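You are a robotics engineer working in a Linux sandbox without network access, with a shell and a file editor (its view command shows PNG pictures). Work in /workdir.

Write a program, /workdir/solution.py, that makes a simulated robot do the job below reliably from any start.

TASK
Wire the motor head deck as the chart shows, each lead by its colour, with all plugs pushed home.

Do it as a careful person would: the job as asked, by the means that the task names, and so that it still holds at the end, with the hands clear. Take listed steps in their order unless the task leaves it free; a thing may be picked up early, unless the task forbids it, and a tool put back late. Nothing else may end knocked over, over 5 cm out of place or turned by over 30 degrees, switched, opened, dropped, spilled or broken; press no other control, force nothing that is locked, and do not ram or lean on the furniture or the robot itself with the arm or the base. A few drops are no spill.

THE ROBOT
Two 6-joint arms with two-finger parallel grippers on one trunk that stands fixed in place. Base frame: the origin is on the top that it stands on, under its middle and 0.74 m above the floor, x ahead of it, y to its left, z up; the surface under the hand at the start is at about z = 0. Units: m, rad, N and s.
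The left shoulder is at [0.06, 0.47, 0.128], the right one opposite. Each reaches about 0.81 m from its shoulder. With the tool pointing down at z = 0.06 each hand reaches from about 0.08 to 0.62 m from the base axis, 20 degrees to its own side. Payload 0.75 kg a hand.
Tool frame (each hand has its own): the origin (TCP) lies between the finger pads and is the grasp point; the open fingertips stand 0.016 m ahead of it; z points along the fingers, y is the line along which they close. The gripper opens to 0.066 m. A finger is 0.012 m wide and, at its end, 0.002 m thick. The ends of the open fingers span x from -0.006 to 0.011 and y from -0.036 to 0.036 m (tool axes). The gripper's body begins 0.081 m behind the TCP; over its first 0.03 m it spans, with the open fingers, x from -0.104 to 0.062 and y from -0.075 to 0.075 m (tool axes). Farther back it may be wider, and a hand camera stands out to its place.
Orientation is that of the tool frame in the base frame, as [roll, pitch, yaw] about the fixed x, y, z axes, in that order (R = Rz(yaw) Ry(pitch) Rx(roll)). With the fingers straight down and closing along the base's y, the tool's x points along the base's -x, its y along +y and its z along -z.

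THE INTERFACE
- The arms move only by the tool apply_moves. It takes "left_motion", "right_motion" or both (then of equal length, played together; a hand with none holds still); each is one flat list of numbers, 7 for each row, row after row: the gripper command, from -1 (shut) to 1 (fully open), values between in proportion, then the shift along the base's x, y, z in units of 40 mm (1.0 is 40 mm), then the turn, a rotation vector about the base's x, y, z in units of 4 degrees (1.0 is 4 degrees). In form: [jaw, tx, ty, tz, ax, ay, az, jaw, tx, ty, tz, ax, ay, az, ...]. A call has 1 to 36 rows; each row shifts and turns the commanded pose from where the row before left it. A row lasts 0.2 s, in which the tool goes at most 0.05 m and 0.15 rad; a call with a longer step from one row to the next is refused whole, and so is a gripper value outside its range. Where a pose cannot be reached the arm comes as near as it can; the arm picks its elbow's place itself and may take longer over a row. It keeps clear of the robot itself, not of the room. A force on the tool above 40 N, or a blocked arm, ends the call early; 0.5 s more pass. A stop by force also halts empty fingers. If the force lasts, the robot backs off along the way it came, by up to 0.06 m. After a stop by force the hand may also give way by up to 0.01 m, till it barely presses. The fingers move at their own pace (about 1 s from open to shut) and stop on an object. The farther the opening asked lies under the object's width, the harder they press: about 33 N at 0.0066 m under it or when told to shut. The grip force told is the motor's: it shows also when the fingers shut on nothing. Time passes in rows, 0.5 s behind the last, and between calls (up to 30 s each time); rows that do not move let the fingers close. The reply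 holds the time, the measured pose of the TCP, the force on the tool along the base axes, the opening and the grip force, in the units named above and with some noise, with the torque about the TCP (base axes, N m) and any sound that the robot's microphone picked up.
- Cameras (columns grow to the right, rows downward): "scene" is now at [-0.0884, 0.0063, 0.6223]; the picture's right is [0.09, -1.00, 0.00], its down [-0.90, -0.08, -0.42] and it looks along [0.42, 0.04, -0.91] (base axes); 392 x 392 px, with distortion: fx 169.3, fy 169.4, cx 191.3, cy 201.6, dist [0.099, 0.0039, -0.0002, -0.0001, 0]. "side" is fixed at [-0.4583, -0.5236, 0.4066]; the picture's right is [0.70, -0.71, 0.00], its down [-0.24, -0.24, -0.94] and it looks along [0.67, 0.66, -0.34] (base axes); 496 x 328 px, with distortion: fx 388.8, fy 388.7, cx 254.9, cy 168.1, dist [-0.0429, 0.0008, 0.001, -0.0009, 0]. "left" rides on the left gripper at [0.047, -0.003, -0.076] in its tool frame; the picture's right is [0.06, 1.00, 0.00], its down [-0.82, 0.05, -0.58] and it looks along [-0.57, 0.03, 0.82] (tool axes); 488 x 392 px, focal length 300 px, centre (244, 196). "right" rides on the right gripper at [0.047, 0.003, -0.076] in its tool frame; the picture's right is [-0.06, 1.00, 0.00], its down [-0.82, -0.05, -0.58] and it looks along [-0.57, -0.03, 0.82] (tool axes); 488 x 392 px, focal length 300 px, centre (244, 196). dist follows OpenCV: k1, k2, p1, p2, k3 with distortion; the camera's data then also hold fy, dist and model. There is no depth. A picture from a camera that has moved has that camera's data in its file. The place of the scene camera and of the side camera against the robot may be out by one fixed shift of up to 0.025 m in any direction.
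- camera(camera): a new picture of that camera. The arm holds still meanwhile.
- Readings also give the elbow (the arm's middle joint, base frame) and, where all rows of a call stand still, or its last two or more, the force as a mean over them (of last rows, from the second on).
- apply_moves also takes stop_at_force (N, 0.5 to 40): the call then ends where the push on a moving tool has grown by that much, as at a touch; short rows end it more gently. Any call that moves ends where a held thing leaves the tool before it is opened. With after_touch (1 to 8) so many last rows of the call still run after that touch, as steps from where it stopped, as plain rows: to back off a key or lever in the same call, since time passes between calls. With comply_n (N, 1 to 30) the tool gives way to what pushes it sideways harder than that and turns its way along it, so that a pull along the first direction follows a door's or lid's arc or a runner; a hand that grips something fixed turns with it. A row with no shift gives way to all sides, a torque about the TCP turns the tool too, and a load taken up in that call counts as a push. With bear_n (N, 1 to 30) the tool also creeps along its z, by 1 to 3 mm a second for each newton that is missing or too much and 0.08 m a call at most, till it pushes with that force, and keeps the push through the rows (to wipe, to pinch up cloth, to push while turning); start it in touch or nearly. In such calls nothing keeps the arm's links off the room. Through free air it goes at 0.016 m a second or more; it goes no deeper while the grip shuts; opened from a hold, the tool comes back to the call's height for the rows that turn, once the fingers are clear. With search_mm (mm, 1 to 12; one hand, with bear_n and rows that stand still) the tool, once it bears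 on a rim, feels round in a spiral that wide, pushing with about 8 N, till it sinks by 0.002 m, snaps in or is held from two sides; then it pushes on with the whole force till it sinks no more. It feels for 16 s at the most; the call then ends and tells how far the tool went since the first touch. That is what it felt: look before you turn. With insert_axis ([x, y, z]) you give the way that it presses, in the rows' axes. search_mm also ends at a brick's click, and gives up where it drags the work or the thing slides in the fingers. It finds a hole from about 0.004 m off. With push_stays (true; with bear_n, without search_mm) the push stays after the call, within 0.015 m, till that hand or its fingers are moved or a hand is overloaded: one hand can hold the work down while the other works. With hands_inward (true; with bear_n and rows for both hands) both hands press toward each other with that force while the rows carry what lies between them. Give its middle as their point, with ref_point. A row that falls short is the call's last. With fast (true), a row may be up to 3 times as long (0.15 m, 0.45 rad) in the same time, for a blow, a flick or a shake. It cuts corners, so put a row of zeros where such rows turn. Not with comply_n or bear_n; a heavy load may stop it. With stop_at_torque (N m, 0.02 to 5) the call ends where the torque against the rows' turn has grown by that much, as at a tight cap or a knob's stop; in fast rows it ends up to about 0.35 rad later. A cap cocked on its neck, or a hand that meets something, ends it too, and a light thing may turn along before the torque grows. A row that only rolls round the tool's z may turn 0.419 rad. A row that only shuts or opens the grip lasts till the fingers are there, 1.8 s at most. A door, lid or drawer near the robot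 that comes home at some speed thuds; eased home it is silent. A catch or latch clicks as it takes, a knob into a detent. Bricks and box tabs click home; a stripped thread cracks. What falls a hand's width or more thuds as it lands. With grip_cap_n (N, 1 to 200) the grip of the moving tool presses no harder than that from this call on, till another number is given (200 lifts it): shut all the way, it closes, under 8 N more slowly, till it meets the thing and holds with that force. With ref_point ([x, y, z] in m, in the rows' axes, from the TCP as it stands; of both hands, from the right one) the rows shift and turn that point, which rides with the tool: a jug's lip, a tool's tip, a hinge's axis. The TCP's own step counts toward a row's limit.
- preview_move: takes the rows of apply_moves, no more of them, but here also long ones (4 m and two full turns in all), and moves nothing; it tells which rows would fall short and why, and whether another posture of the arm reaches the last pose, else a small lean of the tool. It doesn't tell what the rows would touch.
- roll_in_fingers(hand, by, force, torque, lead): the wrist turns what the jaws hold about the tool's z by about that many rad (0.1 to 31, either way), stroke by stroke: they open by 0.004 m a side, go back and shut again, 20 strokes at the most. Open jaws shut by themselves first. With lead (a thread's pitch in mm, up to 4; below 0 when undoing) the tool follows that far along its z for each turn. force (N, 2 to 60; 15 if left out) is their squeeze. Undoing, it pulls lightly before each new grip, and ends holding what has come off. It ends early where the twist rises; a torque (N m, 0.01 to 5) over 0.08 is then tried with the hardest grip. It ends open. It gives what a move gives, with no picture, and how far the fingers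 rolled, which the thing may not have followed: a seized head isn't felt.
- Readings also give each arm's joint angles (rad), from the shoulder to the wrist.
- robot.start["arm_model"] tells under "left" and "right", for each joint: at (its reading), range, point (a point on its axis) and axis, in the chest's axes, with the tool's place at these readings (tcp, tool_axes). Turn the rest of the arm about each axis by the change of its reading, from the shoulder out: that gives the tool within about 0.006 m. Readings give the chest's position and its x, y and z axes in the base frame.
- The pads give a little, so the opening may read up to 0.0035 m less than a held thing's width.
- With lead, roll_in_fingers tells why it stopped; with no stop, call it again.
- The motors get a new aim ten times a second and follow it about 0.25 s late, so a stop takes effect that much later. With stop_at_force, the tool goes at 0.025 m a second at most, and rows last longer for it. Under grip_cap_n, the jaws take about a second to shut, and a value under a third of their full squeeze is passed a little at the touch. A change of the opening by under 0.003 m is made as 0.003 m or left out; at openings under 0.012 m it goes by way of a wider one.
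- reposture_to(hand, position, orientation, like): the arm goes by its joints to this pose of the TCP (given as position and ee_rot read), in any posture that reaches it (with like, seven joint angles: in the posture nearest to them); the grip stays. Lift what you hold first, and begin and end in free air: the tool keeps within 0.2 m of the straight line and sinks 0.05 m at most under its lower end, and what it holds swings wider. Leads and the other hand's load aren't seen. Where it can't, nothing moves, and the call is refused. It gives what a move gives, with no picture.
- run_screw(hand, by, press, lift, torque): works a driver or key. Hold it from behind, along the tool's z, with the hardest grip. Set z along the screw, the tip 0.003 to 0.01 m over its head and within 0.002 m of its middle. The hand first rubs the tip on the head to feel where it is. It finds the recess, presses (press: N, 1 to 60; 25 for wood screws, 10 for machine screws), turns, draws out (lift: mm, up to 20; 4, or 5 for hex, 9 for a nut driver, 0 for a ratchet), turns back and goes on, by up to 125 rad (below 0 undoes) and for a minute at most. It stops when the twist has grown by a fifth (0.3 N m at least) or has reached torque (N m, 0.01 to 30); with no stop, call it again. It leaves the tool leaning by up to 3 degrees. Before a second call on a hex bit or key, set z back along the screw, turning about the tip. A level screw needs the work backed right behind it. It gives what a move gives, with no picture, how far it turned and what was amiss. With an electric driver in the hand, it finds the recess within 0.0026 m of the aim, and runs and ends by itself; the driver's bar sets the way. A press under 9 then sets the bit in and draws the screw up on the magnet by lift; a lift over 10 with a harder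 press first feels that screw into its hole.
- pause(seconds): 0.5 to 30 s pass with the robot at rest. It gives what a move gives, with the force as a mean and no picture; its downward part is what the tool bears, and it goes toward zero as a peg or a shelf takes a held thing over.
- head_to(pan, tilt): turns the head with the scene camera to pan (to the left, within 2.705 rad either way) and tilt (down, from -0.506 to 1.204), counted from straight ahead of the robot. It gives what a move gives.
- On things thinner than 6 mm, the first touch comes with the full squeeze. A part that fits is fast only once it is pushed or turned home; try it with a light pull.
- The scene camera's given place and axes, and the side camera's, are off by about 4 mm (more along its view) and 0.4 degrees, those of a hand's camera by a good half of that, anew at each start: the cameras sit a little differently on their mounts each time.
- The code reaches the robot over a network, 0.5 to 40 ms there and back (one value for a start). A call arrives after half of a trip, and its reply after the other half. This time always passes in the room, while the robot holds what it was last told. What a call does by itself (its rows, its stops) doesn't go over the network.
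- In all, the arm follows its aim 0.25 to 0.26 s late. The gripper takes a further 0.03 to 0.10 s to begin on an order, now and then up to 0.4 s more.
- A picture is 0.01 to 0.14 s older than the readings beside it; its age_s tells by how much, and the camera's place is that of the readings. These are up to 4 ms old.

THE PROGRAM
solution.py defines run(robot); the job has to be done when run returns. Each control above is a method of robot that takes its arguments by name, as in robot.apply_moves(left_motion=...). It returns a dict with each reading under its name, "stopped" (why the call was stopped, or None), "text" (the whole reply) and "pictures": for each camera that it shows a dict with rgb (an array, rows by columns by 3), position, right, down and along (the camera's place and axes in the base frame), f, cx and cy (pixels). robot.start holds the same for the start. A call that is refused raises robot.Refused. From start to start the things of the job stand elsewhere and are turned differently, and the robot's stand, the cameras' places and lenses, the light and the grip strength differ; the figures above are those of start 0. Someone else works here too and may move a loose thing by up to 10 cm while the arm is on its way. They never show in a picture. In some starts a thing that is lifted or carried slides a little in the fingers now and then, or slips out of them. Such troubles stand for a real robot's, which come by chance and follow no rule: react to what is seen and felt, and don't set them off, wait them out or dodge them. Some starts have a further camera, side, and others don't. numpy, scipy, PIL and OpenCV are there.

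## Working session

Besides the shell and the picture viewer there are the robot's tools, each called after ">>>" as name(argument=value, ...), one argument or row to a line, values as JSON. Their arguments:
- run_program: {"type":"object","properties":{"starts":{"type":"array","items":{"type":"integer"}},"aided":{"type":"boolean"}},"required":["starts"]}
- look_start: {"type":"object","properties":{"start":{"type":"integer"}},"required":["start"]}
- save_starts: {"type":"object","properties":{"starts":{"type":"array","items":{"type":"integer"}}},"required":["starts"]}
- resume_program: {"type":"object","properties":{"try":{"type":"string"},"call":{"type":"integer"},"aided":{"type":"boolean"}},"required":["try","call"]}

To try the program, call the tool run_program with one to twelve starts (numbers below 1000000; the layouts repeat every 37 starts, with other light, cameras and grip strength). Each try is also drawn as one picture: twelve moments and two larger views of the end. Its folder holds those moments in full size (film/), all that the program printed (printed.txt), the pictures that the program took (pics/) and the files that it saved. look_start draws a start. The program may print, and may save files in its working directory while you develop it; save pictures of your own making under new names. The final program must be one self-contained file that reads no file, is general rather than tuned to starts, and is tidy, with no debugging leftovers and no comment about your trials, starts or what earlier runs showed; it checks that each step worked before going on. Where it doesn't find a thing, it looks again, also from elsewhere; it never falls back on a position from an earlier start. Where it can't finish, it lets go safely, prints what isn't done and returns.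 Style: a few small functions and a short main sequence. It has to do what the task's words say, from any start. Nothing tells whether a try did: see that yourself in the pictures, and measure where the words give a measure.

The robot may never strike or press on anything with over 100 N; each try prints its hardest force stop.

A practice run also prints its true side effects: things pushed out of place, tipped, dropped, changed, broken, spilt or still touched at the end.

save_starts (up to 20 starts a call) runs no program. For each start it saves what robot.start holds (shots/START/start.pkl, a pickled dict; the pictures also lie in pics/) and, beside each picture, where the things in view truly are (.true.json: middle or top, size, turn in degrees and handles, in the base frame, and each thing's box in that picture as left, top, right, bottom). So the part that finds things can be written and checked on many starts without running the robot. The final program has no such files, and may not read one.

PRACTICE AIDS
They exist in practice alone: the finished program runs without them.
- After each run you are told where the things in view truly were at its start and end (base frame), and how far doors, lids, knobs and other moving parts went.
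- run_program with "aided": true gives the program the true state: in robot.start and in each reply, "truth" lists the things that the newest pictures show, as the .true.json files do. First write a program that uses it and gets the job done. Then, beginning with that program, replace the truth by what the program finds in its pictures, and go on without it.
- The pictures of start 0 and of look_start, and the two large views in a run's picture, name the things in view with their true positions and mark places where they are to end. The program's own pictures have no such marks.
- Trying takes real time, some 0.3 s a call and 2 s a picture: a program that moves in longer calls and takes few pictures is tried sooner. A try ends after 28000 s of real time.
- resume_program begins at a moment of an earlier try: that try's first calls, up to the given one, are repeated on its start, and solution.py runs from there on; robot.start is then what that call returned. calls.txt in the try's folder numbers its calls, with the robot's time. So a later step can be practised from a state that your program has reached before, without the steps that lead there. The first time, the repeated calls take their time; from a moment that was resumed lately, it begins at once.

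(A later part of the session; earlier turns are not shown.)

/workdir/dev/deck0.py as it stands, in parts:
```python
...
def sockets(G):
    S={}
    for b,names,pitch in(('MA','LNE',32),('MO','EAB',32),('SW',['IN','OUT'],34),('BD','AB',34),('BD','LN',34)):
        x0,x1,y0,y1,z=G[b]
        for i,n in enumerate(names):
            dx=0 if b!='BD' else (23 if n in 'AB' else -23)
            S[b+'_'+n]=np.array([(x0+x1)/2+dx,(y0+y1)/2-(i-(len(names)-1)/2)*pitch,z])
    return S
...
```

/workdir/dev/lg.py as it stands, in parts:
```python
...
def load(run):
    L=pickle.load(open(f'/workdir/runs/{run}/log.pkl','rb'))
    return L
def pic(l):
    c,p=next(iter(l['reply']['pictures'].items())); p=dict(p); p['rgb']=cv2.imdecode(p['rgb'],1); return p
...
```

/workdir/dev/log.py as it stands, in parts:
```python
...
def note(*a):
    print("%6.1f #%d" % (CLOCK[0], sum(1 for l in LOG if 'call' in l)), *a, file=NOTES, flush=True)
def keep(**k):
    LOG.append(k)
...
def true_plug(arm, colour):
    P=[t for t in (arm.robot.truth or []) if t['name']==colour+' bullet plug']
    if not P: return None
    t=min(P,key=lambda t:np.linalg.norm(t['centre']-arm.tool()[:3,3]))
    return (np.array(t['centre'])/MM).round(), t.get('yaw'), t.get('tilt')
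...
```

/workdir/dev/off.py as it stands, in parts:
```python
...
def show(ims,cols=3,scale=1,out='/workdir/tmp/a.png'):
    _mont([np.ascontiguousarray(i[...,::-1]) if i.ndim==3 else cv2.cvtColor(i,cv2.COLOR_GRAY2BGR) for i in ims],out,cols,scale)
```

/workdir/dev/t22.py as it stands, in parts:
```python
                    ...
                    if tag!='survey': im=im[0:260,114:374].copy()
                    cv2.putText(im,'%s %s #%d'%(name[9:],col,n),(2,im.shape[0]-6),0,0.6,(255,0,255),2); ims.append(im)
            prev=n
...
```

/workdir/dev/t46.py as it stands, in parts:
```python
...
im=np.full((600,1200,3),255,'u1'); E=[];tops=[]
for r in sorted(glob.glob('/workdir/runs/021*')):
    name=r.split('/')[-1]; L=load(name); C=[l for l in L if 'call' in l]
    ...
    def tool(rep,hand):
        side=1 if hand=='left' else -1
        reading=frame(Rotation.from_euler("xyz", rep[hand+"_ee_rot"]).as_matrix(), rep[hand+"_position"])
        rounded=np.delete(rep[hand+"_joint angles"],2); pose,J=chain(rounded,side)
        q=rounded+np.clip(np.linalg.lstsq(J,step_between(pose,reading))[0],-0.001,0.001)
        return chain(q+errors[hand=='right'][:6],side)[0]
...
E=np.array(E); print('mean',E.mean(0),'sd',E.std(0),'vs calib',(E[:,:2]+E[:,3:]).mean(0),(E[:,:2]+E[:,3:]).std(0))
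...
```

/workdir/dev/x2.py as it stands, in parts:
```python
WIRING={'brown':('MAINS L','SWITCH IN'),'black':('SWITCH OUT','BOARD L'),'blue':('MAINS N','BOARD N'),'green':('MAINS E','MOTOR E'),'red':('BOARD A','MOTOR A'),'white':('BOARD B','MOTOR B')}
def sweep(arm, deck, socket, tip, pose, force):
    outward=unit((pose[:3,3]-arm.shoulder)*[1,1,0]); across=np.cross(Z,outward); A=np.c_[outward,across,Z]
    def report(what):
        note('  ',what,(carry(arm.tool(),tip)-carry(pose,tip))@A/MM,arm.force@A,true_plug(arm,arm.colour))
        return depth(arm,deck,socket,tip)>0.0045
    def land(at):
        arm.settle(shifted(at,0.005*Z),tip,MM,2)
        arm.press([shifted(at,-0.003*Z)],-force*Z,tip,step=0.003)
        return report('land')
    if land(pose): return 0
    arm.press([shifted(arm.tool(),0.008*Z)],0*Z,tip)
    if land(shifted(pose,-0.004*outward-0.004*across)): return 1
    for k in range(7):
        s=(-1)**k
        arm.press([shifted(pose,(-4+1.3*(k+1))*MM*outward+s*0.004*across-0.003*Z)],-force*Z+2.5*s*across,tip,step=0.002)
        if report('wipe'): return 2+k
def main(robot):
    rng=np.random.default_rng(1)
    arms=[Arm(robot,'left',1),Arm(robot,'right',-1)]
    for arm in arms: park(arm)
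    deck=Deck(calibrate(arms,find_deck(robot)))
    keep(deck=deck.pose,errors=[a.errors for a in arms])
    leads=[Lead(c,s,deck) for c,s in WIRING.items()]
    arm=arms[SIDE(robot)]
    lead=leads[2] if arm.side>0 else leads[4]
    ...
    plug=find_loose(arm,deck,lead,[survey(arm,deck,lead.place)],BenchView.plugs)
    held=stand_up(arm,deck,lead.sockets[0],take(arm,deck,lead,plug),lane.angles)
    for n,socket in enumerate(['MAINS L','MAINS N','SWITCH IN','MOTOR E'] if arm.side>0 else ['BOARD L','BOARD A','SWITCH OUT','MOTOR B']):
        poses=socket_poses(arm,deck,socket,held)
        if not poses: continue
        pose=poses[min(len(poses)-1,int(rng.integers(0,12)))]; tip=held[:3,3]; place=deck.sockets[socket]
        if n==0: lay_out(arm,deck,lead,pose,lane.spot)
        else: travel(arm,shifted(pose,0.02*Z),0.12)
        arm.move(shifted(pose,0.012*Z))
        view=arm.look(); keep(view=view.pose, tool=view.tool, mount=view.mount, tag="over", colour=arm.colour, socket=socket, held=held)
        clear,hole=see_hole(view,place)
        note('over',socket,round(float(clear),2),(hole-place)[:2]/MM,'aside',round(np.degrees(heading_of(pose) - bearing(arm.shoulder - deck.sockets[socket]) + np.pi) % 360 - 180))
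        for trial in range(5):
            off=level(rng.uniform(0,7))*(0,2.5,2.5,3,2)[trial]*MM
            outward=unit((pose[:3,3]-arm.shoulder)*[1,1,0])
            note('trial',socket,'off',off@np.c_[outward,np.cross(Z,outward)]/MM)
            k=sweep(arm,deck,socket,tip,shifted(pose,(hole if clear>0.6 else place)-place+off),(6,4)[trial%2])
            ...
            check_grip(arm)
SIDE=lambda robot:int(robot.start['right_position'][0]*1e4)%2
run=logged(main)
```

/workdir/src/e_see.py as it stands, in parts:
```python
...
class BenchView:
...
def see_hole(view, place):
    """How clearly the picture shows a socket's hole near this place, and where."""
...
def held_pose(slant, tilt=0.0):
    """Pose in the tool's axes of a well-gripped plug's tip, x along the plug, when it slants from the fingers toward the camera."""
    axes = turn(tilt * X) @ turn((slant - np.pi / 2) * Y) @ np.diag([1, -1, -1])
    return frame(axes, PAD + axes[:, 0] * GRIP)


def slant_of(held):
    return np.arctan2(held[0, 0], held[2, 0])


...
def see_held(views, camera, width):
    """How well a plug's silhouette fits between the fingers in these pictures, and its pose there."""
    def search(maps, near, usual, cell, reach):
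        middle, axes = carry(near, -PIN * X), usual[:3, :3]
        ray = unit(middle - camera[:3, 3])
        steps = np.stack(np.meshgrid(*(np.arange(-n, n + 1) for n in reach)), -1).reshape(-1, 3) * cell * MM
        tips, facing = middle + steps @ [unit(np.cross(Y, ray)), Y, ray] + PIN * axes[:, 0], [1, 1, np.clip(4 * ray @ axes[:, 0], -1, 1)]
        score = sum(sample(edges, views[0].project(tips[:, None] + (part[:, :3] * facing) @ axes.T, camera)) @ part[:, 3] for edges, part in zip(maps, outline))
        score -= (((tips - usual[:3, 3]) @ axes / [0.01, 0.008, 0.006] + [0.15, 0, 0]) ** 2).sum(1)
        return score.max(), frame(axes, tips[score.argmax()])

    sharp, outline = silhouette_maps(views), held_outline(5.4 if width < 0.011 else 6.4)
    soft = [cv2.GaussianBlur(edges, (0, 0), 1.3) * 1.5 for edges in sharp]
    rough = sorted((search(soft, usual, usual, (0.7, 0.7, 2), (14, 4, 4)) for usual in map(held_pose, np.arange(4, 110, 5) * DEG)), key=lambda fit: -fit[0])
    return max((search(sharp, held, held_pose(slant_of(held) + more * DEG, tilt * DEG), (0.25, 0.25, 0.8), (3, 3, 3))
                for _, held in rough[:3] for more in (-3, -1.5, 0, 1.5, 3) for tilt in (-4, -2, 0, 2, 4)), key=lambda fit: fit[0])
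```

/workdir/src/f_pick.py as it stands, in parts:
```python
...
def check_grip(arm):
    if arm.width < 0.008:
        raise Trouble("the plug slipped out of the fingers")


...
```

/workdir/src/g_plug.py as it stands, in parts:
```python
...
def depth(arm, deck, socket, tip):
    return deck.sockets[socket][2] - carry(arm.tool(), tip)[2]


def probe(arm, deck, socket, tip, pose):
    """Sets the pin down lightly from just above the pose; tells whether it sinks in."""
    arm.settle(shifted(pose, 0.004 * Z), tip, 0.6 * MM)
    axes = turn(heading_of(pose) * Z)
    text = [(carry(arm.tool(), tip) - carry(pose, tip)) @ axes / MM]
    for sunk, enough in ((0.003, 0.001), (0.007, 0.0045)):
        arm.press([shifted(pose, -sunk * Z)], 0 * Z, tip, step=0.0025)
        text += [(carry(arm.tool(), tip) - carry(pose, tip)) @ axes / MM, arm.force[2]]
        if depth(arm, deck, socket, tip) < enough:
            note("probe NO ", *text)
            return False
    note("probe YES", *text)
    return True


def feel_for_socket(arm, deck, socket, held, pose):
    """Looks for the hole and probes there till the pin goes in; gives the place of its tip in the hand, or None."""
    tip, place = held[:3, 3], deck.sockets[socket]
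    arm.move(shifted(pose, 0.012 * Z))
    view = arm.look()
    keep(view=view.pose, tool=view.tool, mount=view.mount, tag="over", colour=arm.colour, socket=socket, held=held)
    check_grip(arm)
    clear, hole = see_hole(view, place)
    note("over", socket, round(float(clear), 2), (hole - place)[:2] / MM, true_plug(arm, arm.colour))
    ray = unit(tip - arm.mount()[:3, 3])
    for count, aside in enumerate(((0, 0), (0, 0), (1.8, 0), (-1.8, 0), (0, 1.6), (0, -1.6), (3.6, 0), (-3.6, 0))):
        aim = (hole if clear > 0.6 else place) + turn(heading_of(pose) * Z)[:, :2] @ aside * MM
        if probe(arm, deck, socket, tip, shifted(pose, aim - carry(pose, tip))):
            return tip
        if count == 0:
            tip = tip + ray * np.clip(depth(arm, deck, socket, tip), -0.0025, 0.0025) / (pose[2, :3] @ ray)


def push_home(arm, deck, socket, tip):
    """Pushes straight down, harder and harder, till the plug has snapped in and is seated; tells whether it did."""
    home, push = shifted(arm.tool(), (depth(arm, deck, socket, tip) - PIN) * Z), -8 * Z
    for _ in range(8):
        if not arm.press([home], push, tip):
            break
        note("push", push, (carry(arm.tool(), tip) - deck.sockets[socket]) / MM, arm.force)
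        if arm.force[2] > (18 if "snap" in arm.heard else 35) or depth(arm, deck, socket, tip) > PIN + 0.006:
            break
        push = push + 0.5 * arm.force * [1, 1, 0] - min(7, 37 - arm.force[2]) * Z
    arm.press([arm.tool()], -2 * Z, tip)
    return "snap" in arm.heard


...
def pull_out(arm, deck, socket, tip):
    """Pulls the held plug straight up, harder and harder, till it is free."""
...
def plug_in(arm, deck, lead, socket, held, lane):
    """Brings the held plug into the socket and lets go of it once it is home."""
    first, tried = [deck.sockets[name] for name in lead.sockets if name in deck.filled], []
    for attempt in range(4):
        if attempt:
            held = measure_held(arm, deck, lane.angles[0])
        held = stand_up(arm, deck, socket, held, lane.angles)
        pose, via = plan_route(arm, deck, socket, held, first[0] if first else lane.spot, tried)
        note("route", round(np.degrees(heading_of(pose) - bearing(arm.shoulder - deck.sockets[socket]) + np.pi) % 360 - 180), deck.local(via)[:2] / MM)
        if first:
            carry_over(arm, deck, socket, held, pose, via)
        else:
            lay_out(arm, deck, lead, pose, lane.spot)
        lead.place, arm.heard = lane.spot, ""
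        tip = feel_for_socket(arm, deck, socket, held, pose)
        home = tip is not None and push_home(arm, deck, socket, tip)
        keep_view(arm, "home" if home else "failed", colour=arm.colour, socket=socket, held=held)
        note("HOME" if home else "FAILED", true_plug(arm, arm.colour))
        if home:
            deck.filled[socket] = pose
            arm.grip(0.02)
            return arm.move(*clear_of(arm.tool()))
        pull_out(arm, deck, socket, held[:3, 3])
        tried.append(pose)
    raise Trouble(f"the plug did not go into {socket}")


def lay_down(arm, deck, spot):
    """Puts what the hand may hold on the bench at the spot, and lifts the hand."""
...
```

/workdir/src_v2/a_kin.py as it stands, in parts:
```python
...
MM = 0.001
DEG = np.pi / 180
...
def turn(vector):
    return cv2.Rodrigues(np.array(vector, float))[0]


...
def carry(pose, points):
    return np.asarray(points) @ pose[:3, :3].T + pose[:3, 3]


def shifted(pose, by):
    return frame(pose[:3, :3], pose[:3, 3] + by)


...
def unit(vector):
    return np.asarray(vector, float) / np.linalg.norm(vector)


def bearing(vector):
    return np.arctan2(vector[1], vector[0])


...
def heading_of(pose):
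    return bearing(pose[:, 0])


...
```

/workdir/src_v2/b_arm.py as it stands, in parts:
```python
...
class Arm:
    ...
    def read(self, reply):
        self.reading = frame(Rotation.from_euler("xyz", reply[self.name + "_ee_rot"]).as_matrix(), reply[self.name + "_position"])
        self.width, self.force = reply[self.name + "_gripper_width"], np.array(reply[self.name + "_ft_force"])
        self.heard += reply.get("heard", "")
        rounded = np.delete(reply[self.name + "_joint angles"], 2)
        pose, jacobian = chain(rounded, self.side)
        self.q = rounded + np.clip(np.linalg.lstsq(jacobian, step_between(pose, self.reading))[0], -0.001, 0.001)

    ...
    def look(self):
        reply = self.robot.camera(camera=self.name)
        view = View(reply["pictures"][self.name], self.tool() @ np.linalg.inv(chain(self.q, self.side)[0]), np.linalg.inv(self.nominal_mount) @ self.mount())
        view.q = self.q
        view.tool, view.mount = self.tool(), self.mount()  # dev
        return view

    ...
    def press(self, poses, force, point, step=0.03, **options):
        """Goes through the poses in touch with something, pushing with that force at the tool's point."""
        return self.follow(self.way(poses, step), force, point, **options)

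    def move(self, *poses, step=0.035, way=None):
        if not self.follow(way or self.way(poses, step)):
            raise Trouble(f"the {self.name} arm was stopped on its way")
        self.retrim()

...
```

View /workdir/tmp/a.png

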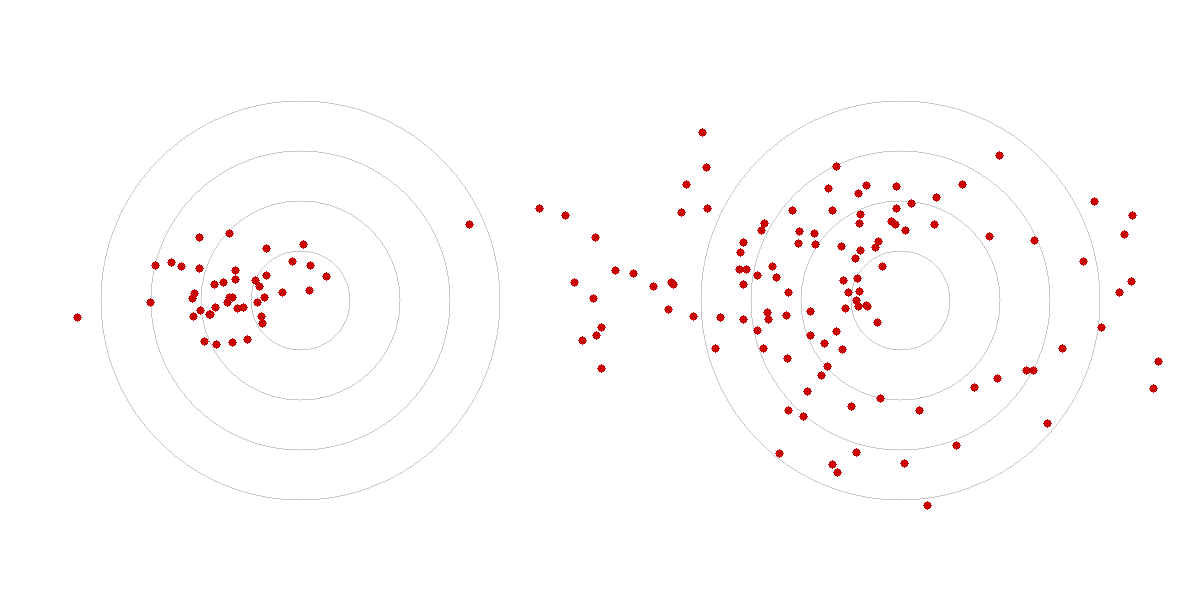

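```bash
cd /workdir && cat >> dev/t46.py <<'E'
print(np.corrcoef(E[:,:3].T), np.polyfit(E[:,2],E[:,0],1), (E[:,0]-np.polyval(np.polyfit(E[:,2],E[:,0],1),E[:,2])).std())
E
python3 dev/t46.py | tail -3
python3 - <<'E'
import re
p='/workdir/src/g_plug.py'; s=open(p).read()
a=s.index('def probe('); b=s.index('def push_home(')
s=s[:a]+'''def probe(arm, deck, socket, tip, pose):
    """Sets the pin down at the pose and leans on it lightly; tells whether it sinks in."""
    for height in (0.01, 0.006, 0.003):
        arm.move(shifted(pose, height * Z))
    arm.press([shifted(pose, -MM * Z)], 0 * Z, tip)
    axes = turn(heading_of(pose) * Z)
    text = [(carry(arm.tool(), tip) - carry(pose, tip)) @ axes / MM]
    for _ in range(4):
        before = depth(arm, deck, socket, tip)
        arm.press([arm.tool()], -7 * Z, tip)
        text += [(carry(arm.tool(), tip) - carry(pose, tip)) @ axes / MM, arm.force @ axes]
        if not before + MM < depth(arm, deck, socket, tip) < 0.005:
            break
    note("probe", "YES" if depth(arm, deck, socket, tip) > 0.004 else "NO ", *text, true_plug(arm, arm.colour))
    return depth(arm, deck, socket, tip) > 0.004


def feel_for_socket(arm, deck, socket, held, pose):
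    """Looks for the hole and probes there till the pin goes in; tells whether it did."""
    tip, place = held[:3, 3], deck.sockets[socket]
    arm.move(shifted(pose, 0.014 * Z))
    view = arm.look()
    keep(view=view.pose, tool=view.tool, mount=view.mount, tag="over", colour=arm.colour, socket=socket, held=held)
    check_grip(arm)
    clear, hole = see_hole(view, place)
    note("over", socket, round(float(clear), 2), (hole - place)[:2] / MM, true_plug(arm, arm.colour))
    aim = (hole if clear > 0.6 else place) - place
    return any(probe(arm, deck, socket, tip, shifted(pose, aim + turn(heading_of(pose) * Z)[:, :2] @ aside * MM))
               for aside in ((0, 0), (0, 0), (-1.5, 0), (1.5, 0), (0, 1.3), (0, -1.3), (-3, 0), (3, 0), (0, 0)))


'''+s[b:]
s=s.replace('''        tip = feel_for_socket(arm, deck, socket, held, pose)
        home = tip is not None and push_home(arm, deck, socket, tip)
''','''        home = feel_for_socket(arm, deck, socket, held, pose) and push_home(arm, deck, socket, held[:3, 3])
''')
open(p,'w').write(s)
p='/workdir/src/e_see.py'; s=open(p).read()
old=s[s.index("    return max((search(sharp, held, held_pose("):]
s=s.replace(old,'''    score, held = max((search(sharp, held, held_pose(slant_of(held) + more * DEG, tilt * DEG), (0.25, 0.25, 0.8), (3, 3, 3))
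                       for _, held in rough[:3] for more in (-3, -1.5, 0, 1.5, 3) for tilt in (-4, -2, 0, 2, 4)), key=lambda fit: fit[0])
    return score, shifted(held, 1.5 * MM * unit((camera - held)[:3, 3]))
''')
open(p,'w').write(s)
p='/workdir/dev/x2.py'; s=open(p).read()
a=s.index('def sweep('); b=s.index('def main(')
s=s[:a]+s[b:]
a=s.index("        arm.move(shifted(pose,0.012*Z))"); b=s.index('SIDE=lambda')
s=s[:a]+'''        for trial in range(3):
            note('trial',socket,'aside',round(np.degrees(heading_of(pose) - bearing(arm.shoulder - deck.sockets[socket]) + np.pi) % 360 - 180))
            note('RESULT',feel_for_socket(arm,deck,socket,held,pose))
            pull_out(arm,deck,socket,tip)
            pose=poses[min(len(poses)-1,int(rng.integers(0,14)))]
            arm.move(shifted(pose,0.025*Z))
    lay_down(arm,deck,lane.spot)
'''+s[b:]
open(p,'w').write(s)
E
./build.sh dev/log.py dev/x2.py
```

```text
[[ 1.    0.19 -0.48]
 [ 0.19  1.   -0.25]
 [-0.48 -0.25  1.  ]] [-0.46 -1.03] 0.826602622328038
```

>>> run_program(
  starts=[0,1,2,3],
  aided=true,
)

```text
start 0: the program ran to its end; ended at 318 s after 320 calls; force stops 0; side effects: none; picture: runs/024_start0/film.png
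truly, at the start (base frame, m): brown lead middle [0.376, 0.249, 0.002]; brown bullet plug middle [0.283, 0.264, 0.006], turned -101.0 degrees; brown bullet plug middle [0.297, 0.227, 0.006], turned -101.0 degrees; black lead middle [0.302, -0.116, 0.009]; black bullet plug middle [0.207, -0.13, 0.006], turned -76.0 degrees; black bullet plug middle [0.234, -0.158, 0.006], turned -76.0 degrees; blue lead middle [0.183, 0.203, 0.01]; blue bullet plug middle [0.082, 0.234, 0.006], turned -105.0 degrees; blue bullet plug middle [0.093, 0.196, 0.006], turned -105.0 degrees; green lead middle [0.286, 0.391, 0.002]; green bullet plug middle [0.204, 0.445, 0.006], turned -114.0 degrees; green bullet plug middle [0.208, 0.406, 0.006], turned -114.0 degrees; red lead middle [0.19, -0.198, 0.002]; red bullet plug middle [0.089, -0.157, 0.006], turned -103.0 degrees; red bullet plug middle [0.1, -0.195, 0.006], turned -103.0 degrees; white lead middle [0.148, -0.273, 0.002]
truly, at the end (base frame, m): brown lead middle [0.376, 0.249, 0.002]; brown bullet plug middle [0.283, 0.264, 0.006], turned -101.0 degrees; brown bullet plug middle [0.297, 0.227, 0.006], turned -101.0 degrees; black lead middle [0.302, -0.116, 0.009]; black bullet plug middle [0.206, -0.129, 0.006], turned -77.0 degrees; black bullet plug middle [0.234, -0.158, 0.006], turned -76.0 degrees; blue lead middle [0.183, 0.203, 0.01]; blue bullet plug middle [0.082, 0.234, 0.006], turned -105.0 degrees; blue bullet plug middle [0.093, 0.196, 0.006], turned -105.0 degrees; green lead middle [0.286, 0.391, 0.002]; green bullet plug middle [0.204, 0.445, 0.006], turned -114.0 degrees; green bullet plug middle [0.208, 0.406, 0.006], turned -114.0 degrees; red lead middle [0.147, -0.152, 0.008]; red bullet plug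 middle [0.201, -0.158, 0.007], turned -132.0 degrees; red bullet plug middle [0.169, -0.173, 0.011], turned 26.0 degrees; white lead middle [0.148, -0.273, 0.002]
wall 780 cpu 11

start 1: the program ran to its end; ended at 262 s after 264 calls; force stops 0; side effects: none; picture: runs/024_start1/film.png
truly, at the start (base frame, m): brown lead middle [0.319, 0.269, 0.002]; brown bullet plug middle [0.222, 0.266, 0.006], turned -86.0 degrees; brown bullet plug middle [0.245, 0.234, 0.006], turned -86.0 degrees; black lead middle [0.243, -0.133, 0.003]; black bullet plug middle [0.16, -0.08, 0.006], turned -114.0 degrees; black bullet plug middle [0.164, -0.119, 0.006], turned -114.0 degrees; blue lead middle [0.289, 0.441, 0.006]; blue bullet plug middle [0.199, 0.385, 0.006], turned -55.0 degrees; blue bullet plug middle [0.235, 0.369, 0.006], turned -55.0 degrees; green lead middle [0.366, 0.439, 0.002]; green bullet plug middle [0.297, 0.509, 0.006], turned -126.0 degrees; green bullet plug middle [0.293, 0.47, 0.006], turned -126.0 degrees; red lead middle [0.313, -0.148, 0.002]; red bullet plug middle [0.212, -0.189, 0.006], turned -59.0 degrees; red bullet plug middle [0.246, -0.209, 0.006], turned -60.0 degrees; white lead middle [0.247, -0.3, 0.002]
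truly, at the end (base frame, m): brown lead middle [0.319, 0.267, 0.002]; brown bullet plug middle [0.223, 0.266, 0.006], turned -89.0 degrees; brown bullet plug middle [0.245, 0.234, 0.006], turned -86.0 degrees; black lead middle [0.243, -0.133, 0.003]; black bullet plug middle [0.16, -0.08, 0.006], turned -114.0 degrees; black bullet plug middle [0.164, -0.119, 0.006], turned -114.0 degrees; blue lead middle [0.294, 0.22, 0.033]; blue bullet plug middle [0.273, 0.265, 0.01], turned -131.0 degrees; blue bullet plug middle [0.311, 0.316, 0.007], turned -103.0 degrees; green lead middle [0.366, 0.439, 0.002]; green bullet plug middle [0.297, 0.509, 0.006], turned -126.0 degrees; green bullet plug middle [0.293, 0.47, 0.006], turned -126.0 degrees; red lead middle [0.313, -0.148, 0.002]; red bullet plug middle [0.212, -0.189, 0.006], turned -59.0 degrees; red bullet plug middle [0.246, -0.209, 0.006], turned -60.0 degrees; white lead middle [0.247, -0.3, 0.002]
wall 534 cpu 11

start 2: the program ran to its end; ended at 240 s after 235 calls; force stops 0; side effects: none; picture: runs/024_start2/film.png
truly, at the start (base frame, m): brown lead middle [0.31, 0.202, 0.002]; brown bullet plug middle [0.213, 0.222, 0.006], turned -93.0 degrees; brown bullet plug middle [0.231, 0.188, 0.006], turned -93.0 degrees; black lead middle [0.238, -0.143, 0.002]; black bullet plug middle [0.143, -0.11, 0.006], turned -90.0 degrees; black bullet plug middle [0.163, -0.144, 0.006], turned -90.0 degrees; blue lead middle [0.453, 0.25, 0.002]; blue bullet plug middle [0.365, 0.314, 0.006], turned -118.0 degrees; blue bullet plug middle [0.367, 0.274, 0.006], turned -118.0 degrees; green lead middle [0.263, 0.337, 0.002]; green bullet plug middle [0.175, 0.291, 0.006], turned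 -54.0 degrees; green bullet plug middle [0.212, 0.276, 0.006], turned -54.0 degrees; red lead middle [0.242, -0.349, 0.002]; red bullet plug middle [0.168, -0.268, 0.006], turned -129.0 degrees; red bullet plug middle [0.162, -0.307, 0.006], turned -129.0 degrees; white lead middle [0.431, -0.315, 0.002]
truly, at the end (base frame, m): brown lead middle [0.31, 0.202, 0.002]; brown bullet plug middle [0.213, 0.222, 0.006], turned -93.0 degrees; brown bullet plug middle [0.231, 0.188, 0.006], turned -93.0 degrees; black lead middle [0.238, -0.143, 0.002]; black bullet plug middle [0.143, -0.11, 0.006], turned -90.0 degrees; black bullet plug middle [0.163, -0.144, 0.006], turned -90.0 degrees; blue lead middle [0.361, 0.116, 0.031]; blue bullet plug middle [0.323, 0.184, 0.01], turned 112.0 degrees; blue bullet plug middle [0.343, 0.184, 0.008], turned 44.0 degrees; green lead middle [0.263, 0.337, 0.002]; green bullet plug middle [0.175, 0.291, 0.006], turned -54.0 degrees; green bullet plug middle [0.212, 0.276, 0.006], turned -54.0 degrees; red lead middle [0.242, -0.349, 0.002]; red bullet plug middle [0.168, -0.268, 0.006], turned -129.0 degrees; red bullet plug middle [0.162, -0.307, 0.006], turned -129.0 degrees; white lead middle [0.431, -0.315, 0.002]
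wall 483 cpu 10

start 3: the program ran to its end; ended at 260 s after 239 calls; force stops 0; side effects: none; picture: runs/024_start3/film.png
truly, at the start (base frame, m): brown lead middle [0.276, 0.13, 0.002]; brown bullet plug middle [0.183, 0.162, 0.006], turned -101.0 degrees; brown bullet plug middle [0.196, 0.124, 0.006], turned -101.0 degrees; black lead middle [0.24, -0.264, 0.002]; black bullet plug middle [0.15, -0.224, 0.006], turned -105.0 degrees; black bullet plug middle [0.161, -0.262, 0.006], turned -105.0 degrees; blue lead middle [0.202, 0.157, 0.003]; blue bullet plug middle [0.11, 0.162, 0.006], turned -112.0 degrees; blue bullet plug middle [0.115, 0.123, 0.006], turned -112.0 degrees; green lead middle [0.273, 0.304, 0.002]; green bullet plug middle [0.179, 0.334, 0.006], turned -98.0 degrees; green bullet plug middle [0.194, 0.297, 0.006], turned -98.0 degrees; red lead middle [0.385, -0.331, 0.002]; red bullet plug middle [0.277, -0.319, 0.006], turned -88.0 degrees; red bullet plug middle [0.298, -0.352, 0.006], turned -88.0 degrees; white lead middle [0.364, -0.491, 0.002]
truly, at the end (base frame, m): brown lead middle [0.276, 0.13, 0.002]; brown bullet plug middle [0.183, 0.162, 0.006], turned -101.0 degrees; brown bullet plug middle [0.196, 0.124, 0.006], turned -101.0 degrees; black lead middle [0.24, -0.263, 0.002]; black bullet plug middle [0.15, -0.224, 0.006], turned -105.0 degrees; black bullet plug middle [0.161, -0.262, 0.006], turned -105.0 degrees; blue lead middle [0.202, 0.157, 0.003]; blue bullet plug middle [0.11, 0.162, 0.006], turned -112.0 degrees; blue bullet plug middle [0.115, 0.123, 0.006], turned -112.0 degrees; green lead middle [0.273, 0.304, 0.002]; green bullet plug middle [0.179, 0.334, 0.006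], turned -98.0 degrees; green bullet plug middle [0.194, 0.297, 0.006], turned -98.0 degrees; red lead middle [0.35, -0.158, 0.027]; red bullet plug middle [0.306, -0.231, 0.011], turned 10.0 degrees; red bullet plug middle [0.361, -0.243, 0.008], turned -35.0 degrees; white lead middle [0.364, -0.491, 0.002]
wall 544 cpu 11
```

```bash
cd /workdir && for s in 0 1 2 3; do echo == $s; grep -e trial -e "probe" -e " held " -e '!' runs/024_start$s/notes.txt | cut -c13- | sed 's/array//' | tr -s ' ' | cut -c1-200; done
```

```text
== 0
eld 5.9 slant 26 slid [-1.85 0.44 -0.3 ] true slant 26 dz 0.2
rial BOARD L aside -30
robe YES [ 1.29 -1.32 -0.16] [ 0.91 0.05 -3.75] [-4.38 -1.35 4.4 ] [ 1.85 -0.07 -7.21] [-3.76 -2.16 6.6 ] (([208., -6., 56.]), -46.0, 2)
rial BOARD L aside -40
robe NO [-1.55 0.7 0.61] [-1.5 0.72 0.62] [ 1.03 -0.04 12.1 ] (([209., -6., 64.]), -57.0, 3)
robe YES [-1.32 0.42 0.89] [ 0.72 -0.03 -5.78] [-2.84 -2.37 5.6 ] (([207., -6., 58.]), -57.0, 2)
trial BOARD L aside 50
probe YES [-0.84 -0.18 -0.68] [-0.4 -0.1 -5.96] [-2.95 3.43 5.4 ] (([209., -6., 57.]), 32.0, 2)
trial BOARD A aside 0
probe YES [ 0.56 -0.17 -0.7 ] [ 1.43 -0.64 -6.86] [-1.92 0.9 5.2 ] (([254., -6., 57.]), -22.0, 2)
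trial BOARD A aside 10
probe YES [-0.96 0.39 0.94] [-0.03 -0.36 -4.39] [-2.81 1.38 4.7 ] [ 0.1 -0.31 -7.02] [-3.8 0.82 5.8 ] (([254., -6., 56.]), -13.0, 2)
trial BOARD A aside -60
probe YES [ 0.55 -0.34 -0.25] [ 0.83 0.19 -6.49] [-1.37 -5.08 5.7 ] (([253., -5., 57.]), -82.0, 2)
trial SWITCH OUT aside 10
probe YES [-1.44 -0.13 0.3 ] [-0.27 -0.41 -6.24] [-1.9 -0.4 5.2] (([138., 32., 61.]), 2.0, 2)
trial SWITCH OUT aside 20
probe NO [ 0.39 0.73 -0.01] [-0.06 0.12 -0.41] [-2.65 -0.04 8.2 ] (([139., 32., 67.]), 11.0, 2)
probe YES [-0.57 -0.41 -0.11] [-0.19 -0.65 -4.89] [ 0.61 -1.12 2.4 ] [-0.21 -0.38 -7.45] [ 3.56 -1.14 7. ] (([139., 32., 60.]), 12.0, 2)
trial SWITCH OUT aside 90
probe NO [ 0.15 -0.33 1.08] [ 0.42 -0.65 0.12] [-0.9 1.06 6.9 ] (([139., 32., 67.]), 82.0, 3)
probe YES [-0.43 0.33 -0.18] [-0.09 0.34 -5.68] [1.11 2.94 6.2 ] (([139., 33., 61.]), 81.0, 3)
trial MOTOR B aside -20
probe NO [ 0.1 -0.27 -0.48] [ 1.51 -0.59 -1.72] [-3.39 -2.66 2.1 ] [ 1.3 -0.61 -2.89] [-4.34 -3.1 4.2 ] [ 1.4 -0.35 -3.48] [-3.21 -1.82 4.4 ] (([269., 73., 74.]), -40.0, 3)
probe NO [-1.04 0.15 0.96] [-0.72 0.43 0.58] [ 1.59 0.63 11.8 ] (([272., 74., 78.]), -40.0, 6)
probe NO [-0.99 2.12 0.83] [-0.59 2.11 0.51] [ 1.75 -0.44 13.1 ] (([274., 74., 78.]), -41.0, 6)
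probe NO [-0.75 0.62 1.3 ] [-0.45 1.12 0.23] [ 5.04 0.23 11.6 ] [-0.56 1.32 0.55] [ 3.64 -0.76 14.5 ] (([271., 72., 78.]), -41.0, 6)
probe NO [-0.72 0.72 1.63] [-0.36 0.84 0.52] [-0.19 0.51 9.3 ] [-0.37 0.73 0.52] [-0.94 -0.31 11.5 ] (([272., 72., 78.]), -41.0, 6)
probe NO [-0.18 0.74 0.53] [-0.32 0.85 0.76] [ 1.4 0.99 12.7 ] (([270., 74., 78.]), -41.0, 6)
probe NO [ 0.19 -0.15 0.6 ] [ 0.15 -0.13 0.7 ] [2.39 2.42 9.3 ] (([273., 76., 78.]), -41.0, 6)
probe NO [0.61 2.45 0.59] [0.61 2.34 0.65] [-1.55 -1.12 10.1 ] (([270., 69., 78.]), -41.0, 5)
probe NO [-0.63 0.12 0.84] [-0.58 0.13 0.87] [ 1.47 2.4 11.7 ] (([271., 74., 78.]), -41.0, 6)
trial MOTOR B aside -60
probe NO [-0.5 2.32 0.36] [-0.5 2.47 0.43] [ 0.25 -2.56 8.8 ] (([271., 71., 78.]), -81.0, 6)
probe NO [-1.79 -1.14 1.22] [-1.88 -1.08 0.56] [1.21 0.74 9.5 ] (([272., 74., 78.]), -81.0, 6)
probe NO [-1.6 -1.21 0.49] [-1.79 -1.36 0.63] [0.22 2.29 7.1 ] (([273., 74., 78.]), -81.0, 6)
probe YES [0.59 0.31 0.32] [ 1.42 -0.06 -3.93] [-3.37 -8.21 9.1 ] [ 1.47 -0.13 -5.28] [-1.92 -5.08 8.9 ] (([267., 73., 72.]), -80.0, 7)
trial MOTOR B aside -20
probe NO [-1.47 0.13 0.89] [-1.67 0.43 0.75] [ 1.8 -0.8 11.3] (([272., 75., 78.]), -41.0, 7)
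probe NO [-0.85 -1.4 2.36] [-0.67 -0.36 0.66] [2.01 0.46 9.8 ] [-0.45 -0.38 0.21] [ 0.1 0.63 12.1 ] (([271., 74., 78.]), -41.0, 7)
probe NO [-0.1 -0.23 1.07] [ 0.44 -0.28 0.09] [-0.33 0.51 12.5 ] (([272., 75., 78.]), -41.0, 7)
probe NO [-0.72 0.67 0.16] [-0.3 0.75 -0.34] [ 1.19 -0.27 13.5 ] (([271., 73., 78.]), -42.0, 7)
probe NO [-0.79 1.93 1.44] [-0.8 2.08 0.42] [ 1.78 1.61 12.5 ] [-0.65 2.07 0.26] [ 2.33 1.15 11. ] (([274., 72., 78.]), -42.0, 7)
probe NO [ 0.66 -0.37 1.27] [ 1.33 -0.37 0.07] [ 0.82 0.74 11.4 ] [ 1.33 -0.37 0.07] [-0.33 0.37 12.2 ] (([269., 74., 78.]), -41.0, 7)
probe NO [-0.33 0.78 0.04] [-0.15 0.75 -0.17] [ 1.93 0.4 14.7 ] (([274., 76., 78.]), -42.0, 7)
probe YES [-1.64 -0.4 3.46] [ 0.53 -0.74 -2.91] [-2.53 -1.07 5.2 ] [ 0.51 -0.79 -4.32] [-2.36 -0.37 8.1 ] [ 0.13 -0.79 -4.21] [-1.28 -0.08 10.1 ] (([268., 72., 73.]), -40.0, 8)
== 1
eld 5.2 slant 31 slid [-3.43 0.76 0.68] true slant 31 dz 0.6
trial MAINS L aside 40
probe YES [ 0.63 -0.32 -0.81] [ 0.77 0. -2.57] [-3.88 2.84 4.5 ] [ 0.71 0.18 -3.59] [-3.8 1.64 5.1 ] [ 0.68 0.19 -6.43] [-1.96 1.52 5.3 ] (([298., 204., 58.]), -98.0, 1)
trial MAINS L aside 50
probe YES [ 0.38 -0.22 -1.51] [ 0.7 0.19 -3.62] [-3.06 1.76 5. ] [ 0.71 0.16 -5.48] [-3.95 2.58 5.9 ] (([298., 204., 58.]), -88.0, 1)
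trial MAINS L aside -70
probe NO [-1.41 0.8 0.14] [-1.52 0.51 0.43] [-0.22 -1.26 11.5 ] (([296., 202., 64.]), 154.0, 1)
probe NO [-1.16 -1.22 0.49] [-1.23 -1.13 0.44] [-0.32 -1.09 7.9 ] (([298., 201., 64.]), 153.0, 1)
probe NO [-0.39 -0.75 0.39] [-0.2 -0.64 0.28] [ 3.05 2.13 12.1 ] (([297., 201., 64.]), 153.0, 1)
probe YES [-0.11 -0.16 -1.01] [ 0.03 0.25 -4.07] [-0.85 -1.15 5.7 ] [ 0.14 -0.03 -7.24] [-0.36 -1. 6.3 ] (([298., 204., 56.]), 153.0, 0)
trial MAINS N aside -20
probe YES [ 0.08 -0.39 0.05] [ 0.69 0.01 -4.35] [-4.92 -1.87 4.3 ] [ 0.8 0.18 -6.44] [-2.8 -1.82 7.8 ] (([298., 172., 56.]), -161.0, 1)
trial MAINS N aside -30
probe NO [-0.34 -0.35 1.05] [-0.49 -0.28 0.96] [ 4.44 2.1 17. ] (([298., 170., 63.]), -171.0, 1)
probe YES [-0.28 0.2 0.98] [ 1.23 0.42 -2.9 ] [-3.59 0.31 5.4 ] [ 1.31 0.29 -5.58] [-2.4 -1.28 7.2 ] (([298., 172., 57.]), -171.0, 1)
trial MAINS N aside 70
probe YES [ 0.12 0.41 -1.18] [ 0.01 0.18 -3.1 ] [-1.19 2.49 6.7 ] [ 0.14 0.25 -4.67] [-1.03 3.28 5.4 ] [ 0.33 0.28 -6. ] [-0.12 3.51 7.8 ] (([298., 172., 57.]), -72.0, 1)
trial SWITCH IN aside -30
probe YES [ 0.93 -0.24 -0.73] [ 0.95 -0.27 -2.96] [-2.12 -1.34 6.2 ] [ 0.91 -0.08 -6.21] [-0.73 -1.05 7.7 ] (([238., 116., 60.]), 178.0, 2)
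trial SWITCH IN aside -40
probe YES [-0.15 0.16 0.64] [ 1.06 0.73 -2.54] [-2.14 -1.76 5.7 ] [ 1.02 0.29 -4.83] [-2.84 -1. 5.4 ] [ 1.09 -0.01 -5.77] [-1.69 -2.37 6.7 ] (([238., 117., 61.]), 168.0, 1)
trial SWITCH IN aside -80
probe YES [ 0.79 0.26 -0.15] [ 0.88 0.59 -2.92] [-1.08 -0.45 6.4 ] [ 1.15 0.46 -5.03] [-1.53 -2.6 5.2 ] (([238., 117., 62.]), 128.0, 1)
trial MOTOR E aside 20
probe YES [-0.13 0.15 -0.32] [ 0.08 0.55 -3.16] [-5.49 -0.35 6.3 ] [ 0.01 0.08 -5.65] [-4.24 0.28 6.9 ] (([370., 187., 71.]), -112.0, 2)
trial MOTOR E aside 60
probe YES [-0.47 0.5 -0.7 ] [-0.25 0.41 -4.89] [-1.75 3.48 4.9 ] [-0.24 0.41 -6.67] [-0.07 2.12 8.5 ] (([370., 188., 70.]), -72.0, 1)
trial MOTOR E aside 20
probe YES [-0.04 0.47 -0.22] [-0.08 0.37 -1.97] [-5.35 0.36 4.2 ] [ 0.09 0.01 -3.33] [-3.33 -0.85 6.8 ] [ 0.23 0.35 -5.3 ] [-4.95 0.42 5.9 ] (([370., 187., 71.]), -112.0, 1)
== 2
eld 4.7 slant 27 slid [-3.49 -0.18 -1.41] true slant 26 dz -0.1
eld 5.0 slant 26 slid [-3.7 0.04 -0.91] true slant 26 dz 0.4
rial MAINS L aside -30
robe YES [-0.42 0.19 -1.09] [-0.47 0.84 -4.67] [-3.79 -1.94 4.1 ] [-0.08 0.82 -7.3 ] [-0.23 -0.59 8.2 ] (([298., 104., 56.]), -176.0, 0)
rial MAINS L aside -40
robe NO [-1.12 -0.99 0.52] [-1.19 -0.94 0.37] [ 3.75 -0.11 14. ] (([299., 103., 64.]), 173.0, 1)
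probe YES [ 0.21 -0.64 -0.04] [-0.46 0.67 -3.72] [-0.6 0.73 4.6 ] [-0.66 0.83 -6.33] [1.24 2.08 5.6 ] (([298., 104., 57.]), 174.0, 1)
trial MAINS L aside 50
probe YES [-0.14 0.04 0.08] [ 0.88 0.36 -3.33] [-3.18 2.71 3.8 ] [ 1.09 0.2 -6.07] [-4.19 1.97 5.1 ] (([297., 104., 57.]), -98.0, 1)
trial MAINS N aside 0
probe YES [ 0.35 0.57 -0.81] [ 0.18 0.68 -6.15] [-4.25 1.45 4.6 ] (([298., 72., 57.]), -148.0, 1)
trial MAINS N aside 10
probe NO [-1.56 -0.01 0.9 ] [-1.7 -0.12 0.81] [ 3.3 0.48 11.7 ] (([300., 71., 64.]), -139.0, 1)
probe YES [ 0.93 0.77 -0.46] [ 0.62 0.56 -3.78] [-5.93 1.36 5.7 ] [ 1.16 0.94 -6.81] [-3.61 -1. 6.7 ] (([298., 73., 56.]), -138.0, 2)
trial MAINS N aside -60
probe YES [ 0.42 -0.98 0.41] [ 0.91 0.76 -5.21] [-1.87 -0.15 5.7 ] (([299., 73., 58.]), 151.0, 3)
trial SWITCH IN aside 10
probe YES [-0.02 0.47 0.36] [ 1.33 0.94 -4. ] [-3.86 -0.6 5.5 ] [ 1.36 1.15 -6.04] [-3.62 0.19 8.7 ] (([237., 18., 61.]), -149.0, 3)
trial SWITCH IN aside 20
probe NO [-0.28 -0.12 0.94] [-0.29 0.01 0.84] [ 3.9 -0.08 12.7 ] (([239., 17., 68.]), -139.0, 3)
probe YES [-0.04 0.34 0.6 ] [ 1.3 0.52 -4.45] [-4.07 2.33 4.6 ] [ 1.22 0.64 -6.78] [-1.62 0.88 7.2 ] (([238., 17., 60.]), -138.0, 1)
trial SWITCH IN aside 60
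probe YES [ 1.3 0.55 -1.05] [ 1.42 0.18 -5.97] [-2.47 1.53 6.1 ] (([237., 17., 61.]), -99.0, 2)
trial MOTOR E aside -20
probe YES [-0.36 -0.78 -0.86] [ 0.54 0.49 -6.01] [-3.98 1.02 5.2 ] (([370., 88., 72.]), -161.0, 1)
trial MOTOR E aside -60
probe YES [-0.45 0.56 -1.85] [ 0.07 0.57 -7.46] [-0.39 -3.38 5.9 ] (([370., 88., 71.]), 159.0, 1)
trial MOTOR E aside -20
probe YES [-1.34 1.12 0.02] [-0.1 0.86 -6.09] [-3.16 -1.26 4.2 ] (([370., 88., 72.]), -161.0, 1)
== 3
eld 6.2 slant 34 slid [-2.47 -0.47 0.08] true slant 33 dz -0.7
rial BOARD L aside 40
robe YES [-0.04 -0.83 -1.45] [ 0.74 -0.29 -6.09] [-4.08 2.04 3.7 ] (([ 258., -105., 58.]), 12.0, 1)
rial BOARD L aside 50
robe YES [ 0.16 -1.01 -1.6 ] [ 0.1 -0.68 -4.79] [-3.27 4.28 3.6 ] [ 0.48 -0.68 -7.6 ] [-1.84 2.43 6.5 ] (([ 258., -105., 57.]), 21.0, 1)
rial BOARD L aside -70
probe YES [ 0.48 -0.24 -0.66] [-0.63 0.03 -4.55] [-2.04 -2.54 5.5 ] [-0.37 0.02 -7.85] [-0.32 -1.87 6.6 ] (([ 258., -105., 56.]), -97.0, 1)
trial BOARD A aside -20
probe YES [ 0.11 0.03 -1.32] [-0.41 0.08 -4.78] [-5.95 -0.87 5.3 ] [-0.52 -0.13 -8.13] [-3.9 -1.12 5.9 ] (([ 304., -106., 56.]), -52.0, 1)
trial BOARD A aside -30
probe NO [ 0.02 -0.53 -0.73] [-0.32 0.06 -1.35] [-4.33 -0.44 9.1 ] (([ 303., -105., 63.]), -62.0, 0)
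probe YES [ 0.67 -0.88 -0.26] [-0.33 0.57 -4.01] [-6.28 -2.38 3.5 ] [-0.28 0.88 -7.57] [-3.69 -2.54 5.7 ] (([ 304., -106., 57.]), -62.0, 1)
trial BOARD A aside 70
probe YES [ 0.83 -0.31 -0.58] [ 0.73 -0.29 -4.38] [-2.42 3.99 4.5 ] [ 0.8 -0.39 -7.62] [-2.06 2.61 6.5 ] (([ 305., -105., 56.]), 36.0, 1)
trial SWITCH OUT aside -30
probe YES [ 0.48 -0.02 -0.85] [ 0.7 0.31 -3.68] [-4.5 -0.65 4.3 ] [ 0.6 0.52 -6.14] [-5.46 -1.26 5.3 ] (([187., -68., 61.]), -46.0, 2)
trial SWITCH OUT aside -40
probe NO [-0.16 -0.48 -0.29] [ 0.45 -0.14 -0.72] [ 3.24 2.34 12.3 ] (([187., -67., 67.]), -56.0, 3)
probe NO [-0.33 -1.85 0.52] [-0.35 -1.74 0.52] [ 1.34 2.7 13.2 ] (([187., -65., 68.]), -56.0, 4)
probe NO [ 0.38 -0.05 0.4 ] [ 0.33 -0.04 0.22] [-0.76 -0.46 10.1 ] (([189., -66., 68.]), -56.0, 3)
probe NO [-0.16 -1.6 0.04] [-0.58 -1.48 -0.17] [ 3.24 1.39 12.2 ] (([186., -66., 68.]), -56.0, 4)
probe YES [ 1.27 -0.84 -1.97] [ 1.53 -0.96 -4.57] [-1.92 -2.69 5.9 ] [ 1.08 -0.77 -6.9 ] [-0.14 -0.97 8.6 ] (([187., -68., 61.]), -56.0, 3)
trial SWITCH OUT aside -80
probe YES [ 0.18 0.15 -1.1 ] [ 1.05 0.4 -4.19] [-0.9 -2.95 6.4 ] [ 0.66 0.38 -6.47] [-0.84 -0.52 9.4 ] (([187., -67., 61.]), -96.0, 4)
trial MOTOR B aside -20
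probe YES [ 0.51 -0.43 -1.4 ] [ 0.76 0.28 -7.19] [-0.69 -0.99 7.3 ] (([319., -27., 71.]), -49.0, 3)
trial MOTOR B aside -60
probe YES [ 0.09 0.56 -1.01] [ 0.17 0.57 -5.15] [-1.58 -1.81 5.9 ] (([319., -26., 73.]), -89.0, 3)
trial MOTOR B aside -20
probe YES [ 0.11 -1.21 -0.44] [ 0.12 0.29 -5.04] [-2.37 -1.93 6.2 ] (([319., -27., 73.]), -49.0, 3)
```

```bash
cd /workdir && python3 - <<'E'
p='/workdir/src/g_plug.py'; s=open(p).read()
s=s.replace('''    for _ in range(4):
        before = depth(arm, deck, socket, tip)
        arm.press([arm.tool()], -7 * Z, tip)''','''    for push in (7, 7, 8, 10, 12):
        before = depth(arm, deck, socket, tip)
        arm.press([arm.tool()], -push * Z, tip)''')
s=s.replace('''        if not before + MM < depth(arm, deck, socket, tip) < 0.005:
            break''','''        if depth(arm, deck, socket, tip) > 0.005 or depth(arm, deck, socket, tip) < before + MM and arm.force[2] > 7.5:
            break''')
open(p,'w').write(s)
p='/workdir/src/e_see.py'; s=open(p).read()
s=s.replace("shifted(held, 1.5 * MM * unit((camera - held)[:3, 3]))","shifted(held, MM * unit((camera - held)[:3, 3]))")
open(p,'w').write(s)
E
cat > dev/t47.py <<'E'
from off import *
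ims=[]
for r in sorted(glob.glob('/workdir/runs/'+sys.argv[1])):
    name=r.split('/')[-1]; L=load(name); n=0; seen=[]
    for i,l in enumerate(L):
        n+='call' in l
        if l.get('tag')=='hang' and seen.count(l['colour'])<int(sys.argv[2]):
            seen.append(l['colour'])
            im=pic(L[i-1])['rgb']; im=cv2.resize(im,(496,int(496*im.shape[0]/im.shape[1])))[:400]; im=np.pad(im,((0,400-im.shape[0]),(0,0),(0,0)))
            cv2.putText(im,'%s %s #%d'%(name[9:],l['colour'],n),(2,im.shape[0]-6),0,0.6,(255,0,255),2); ims.append(im)
show(ims,4,0.9)
E
python3 dev/t47.py '021*' 1
```

```text
(no output)
```

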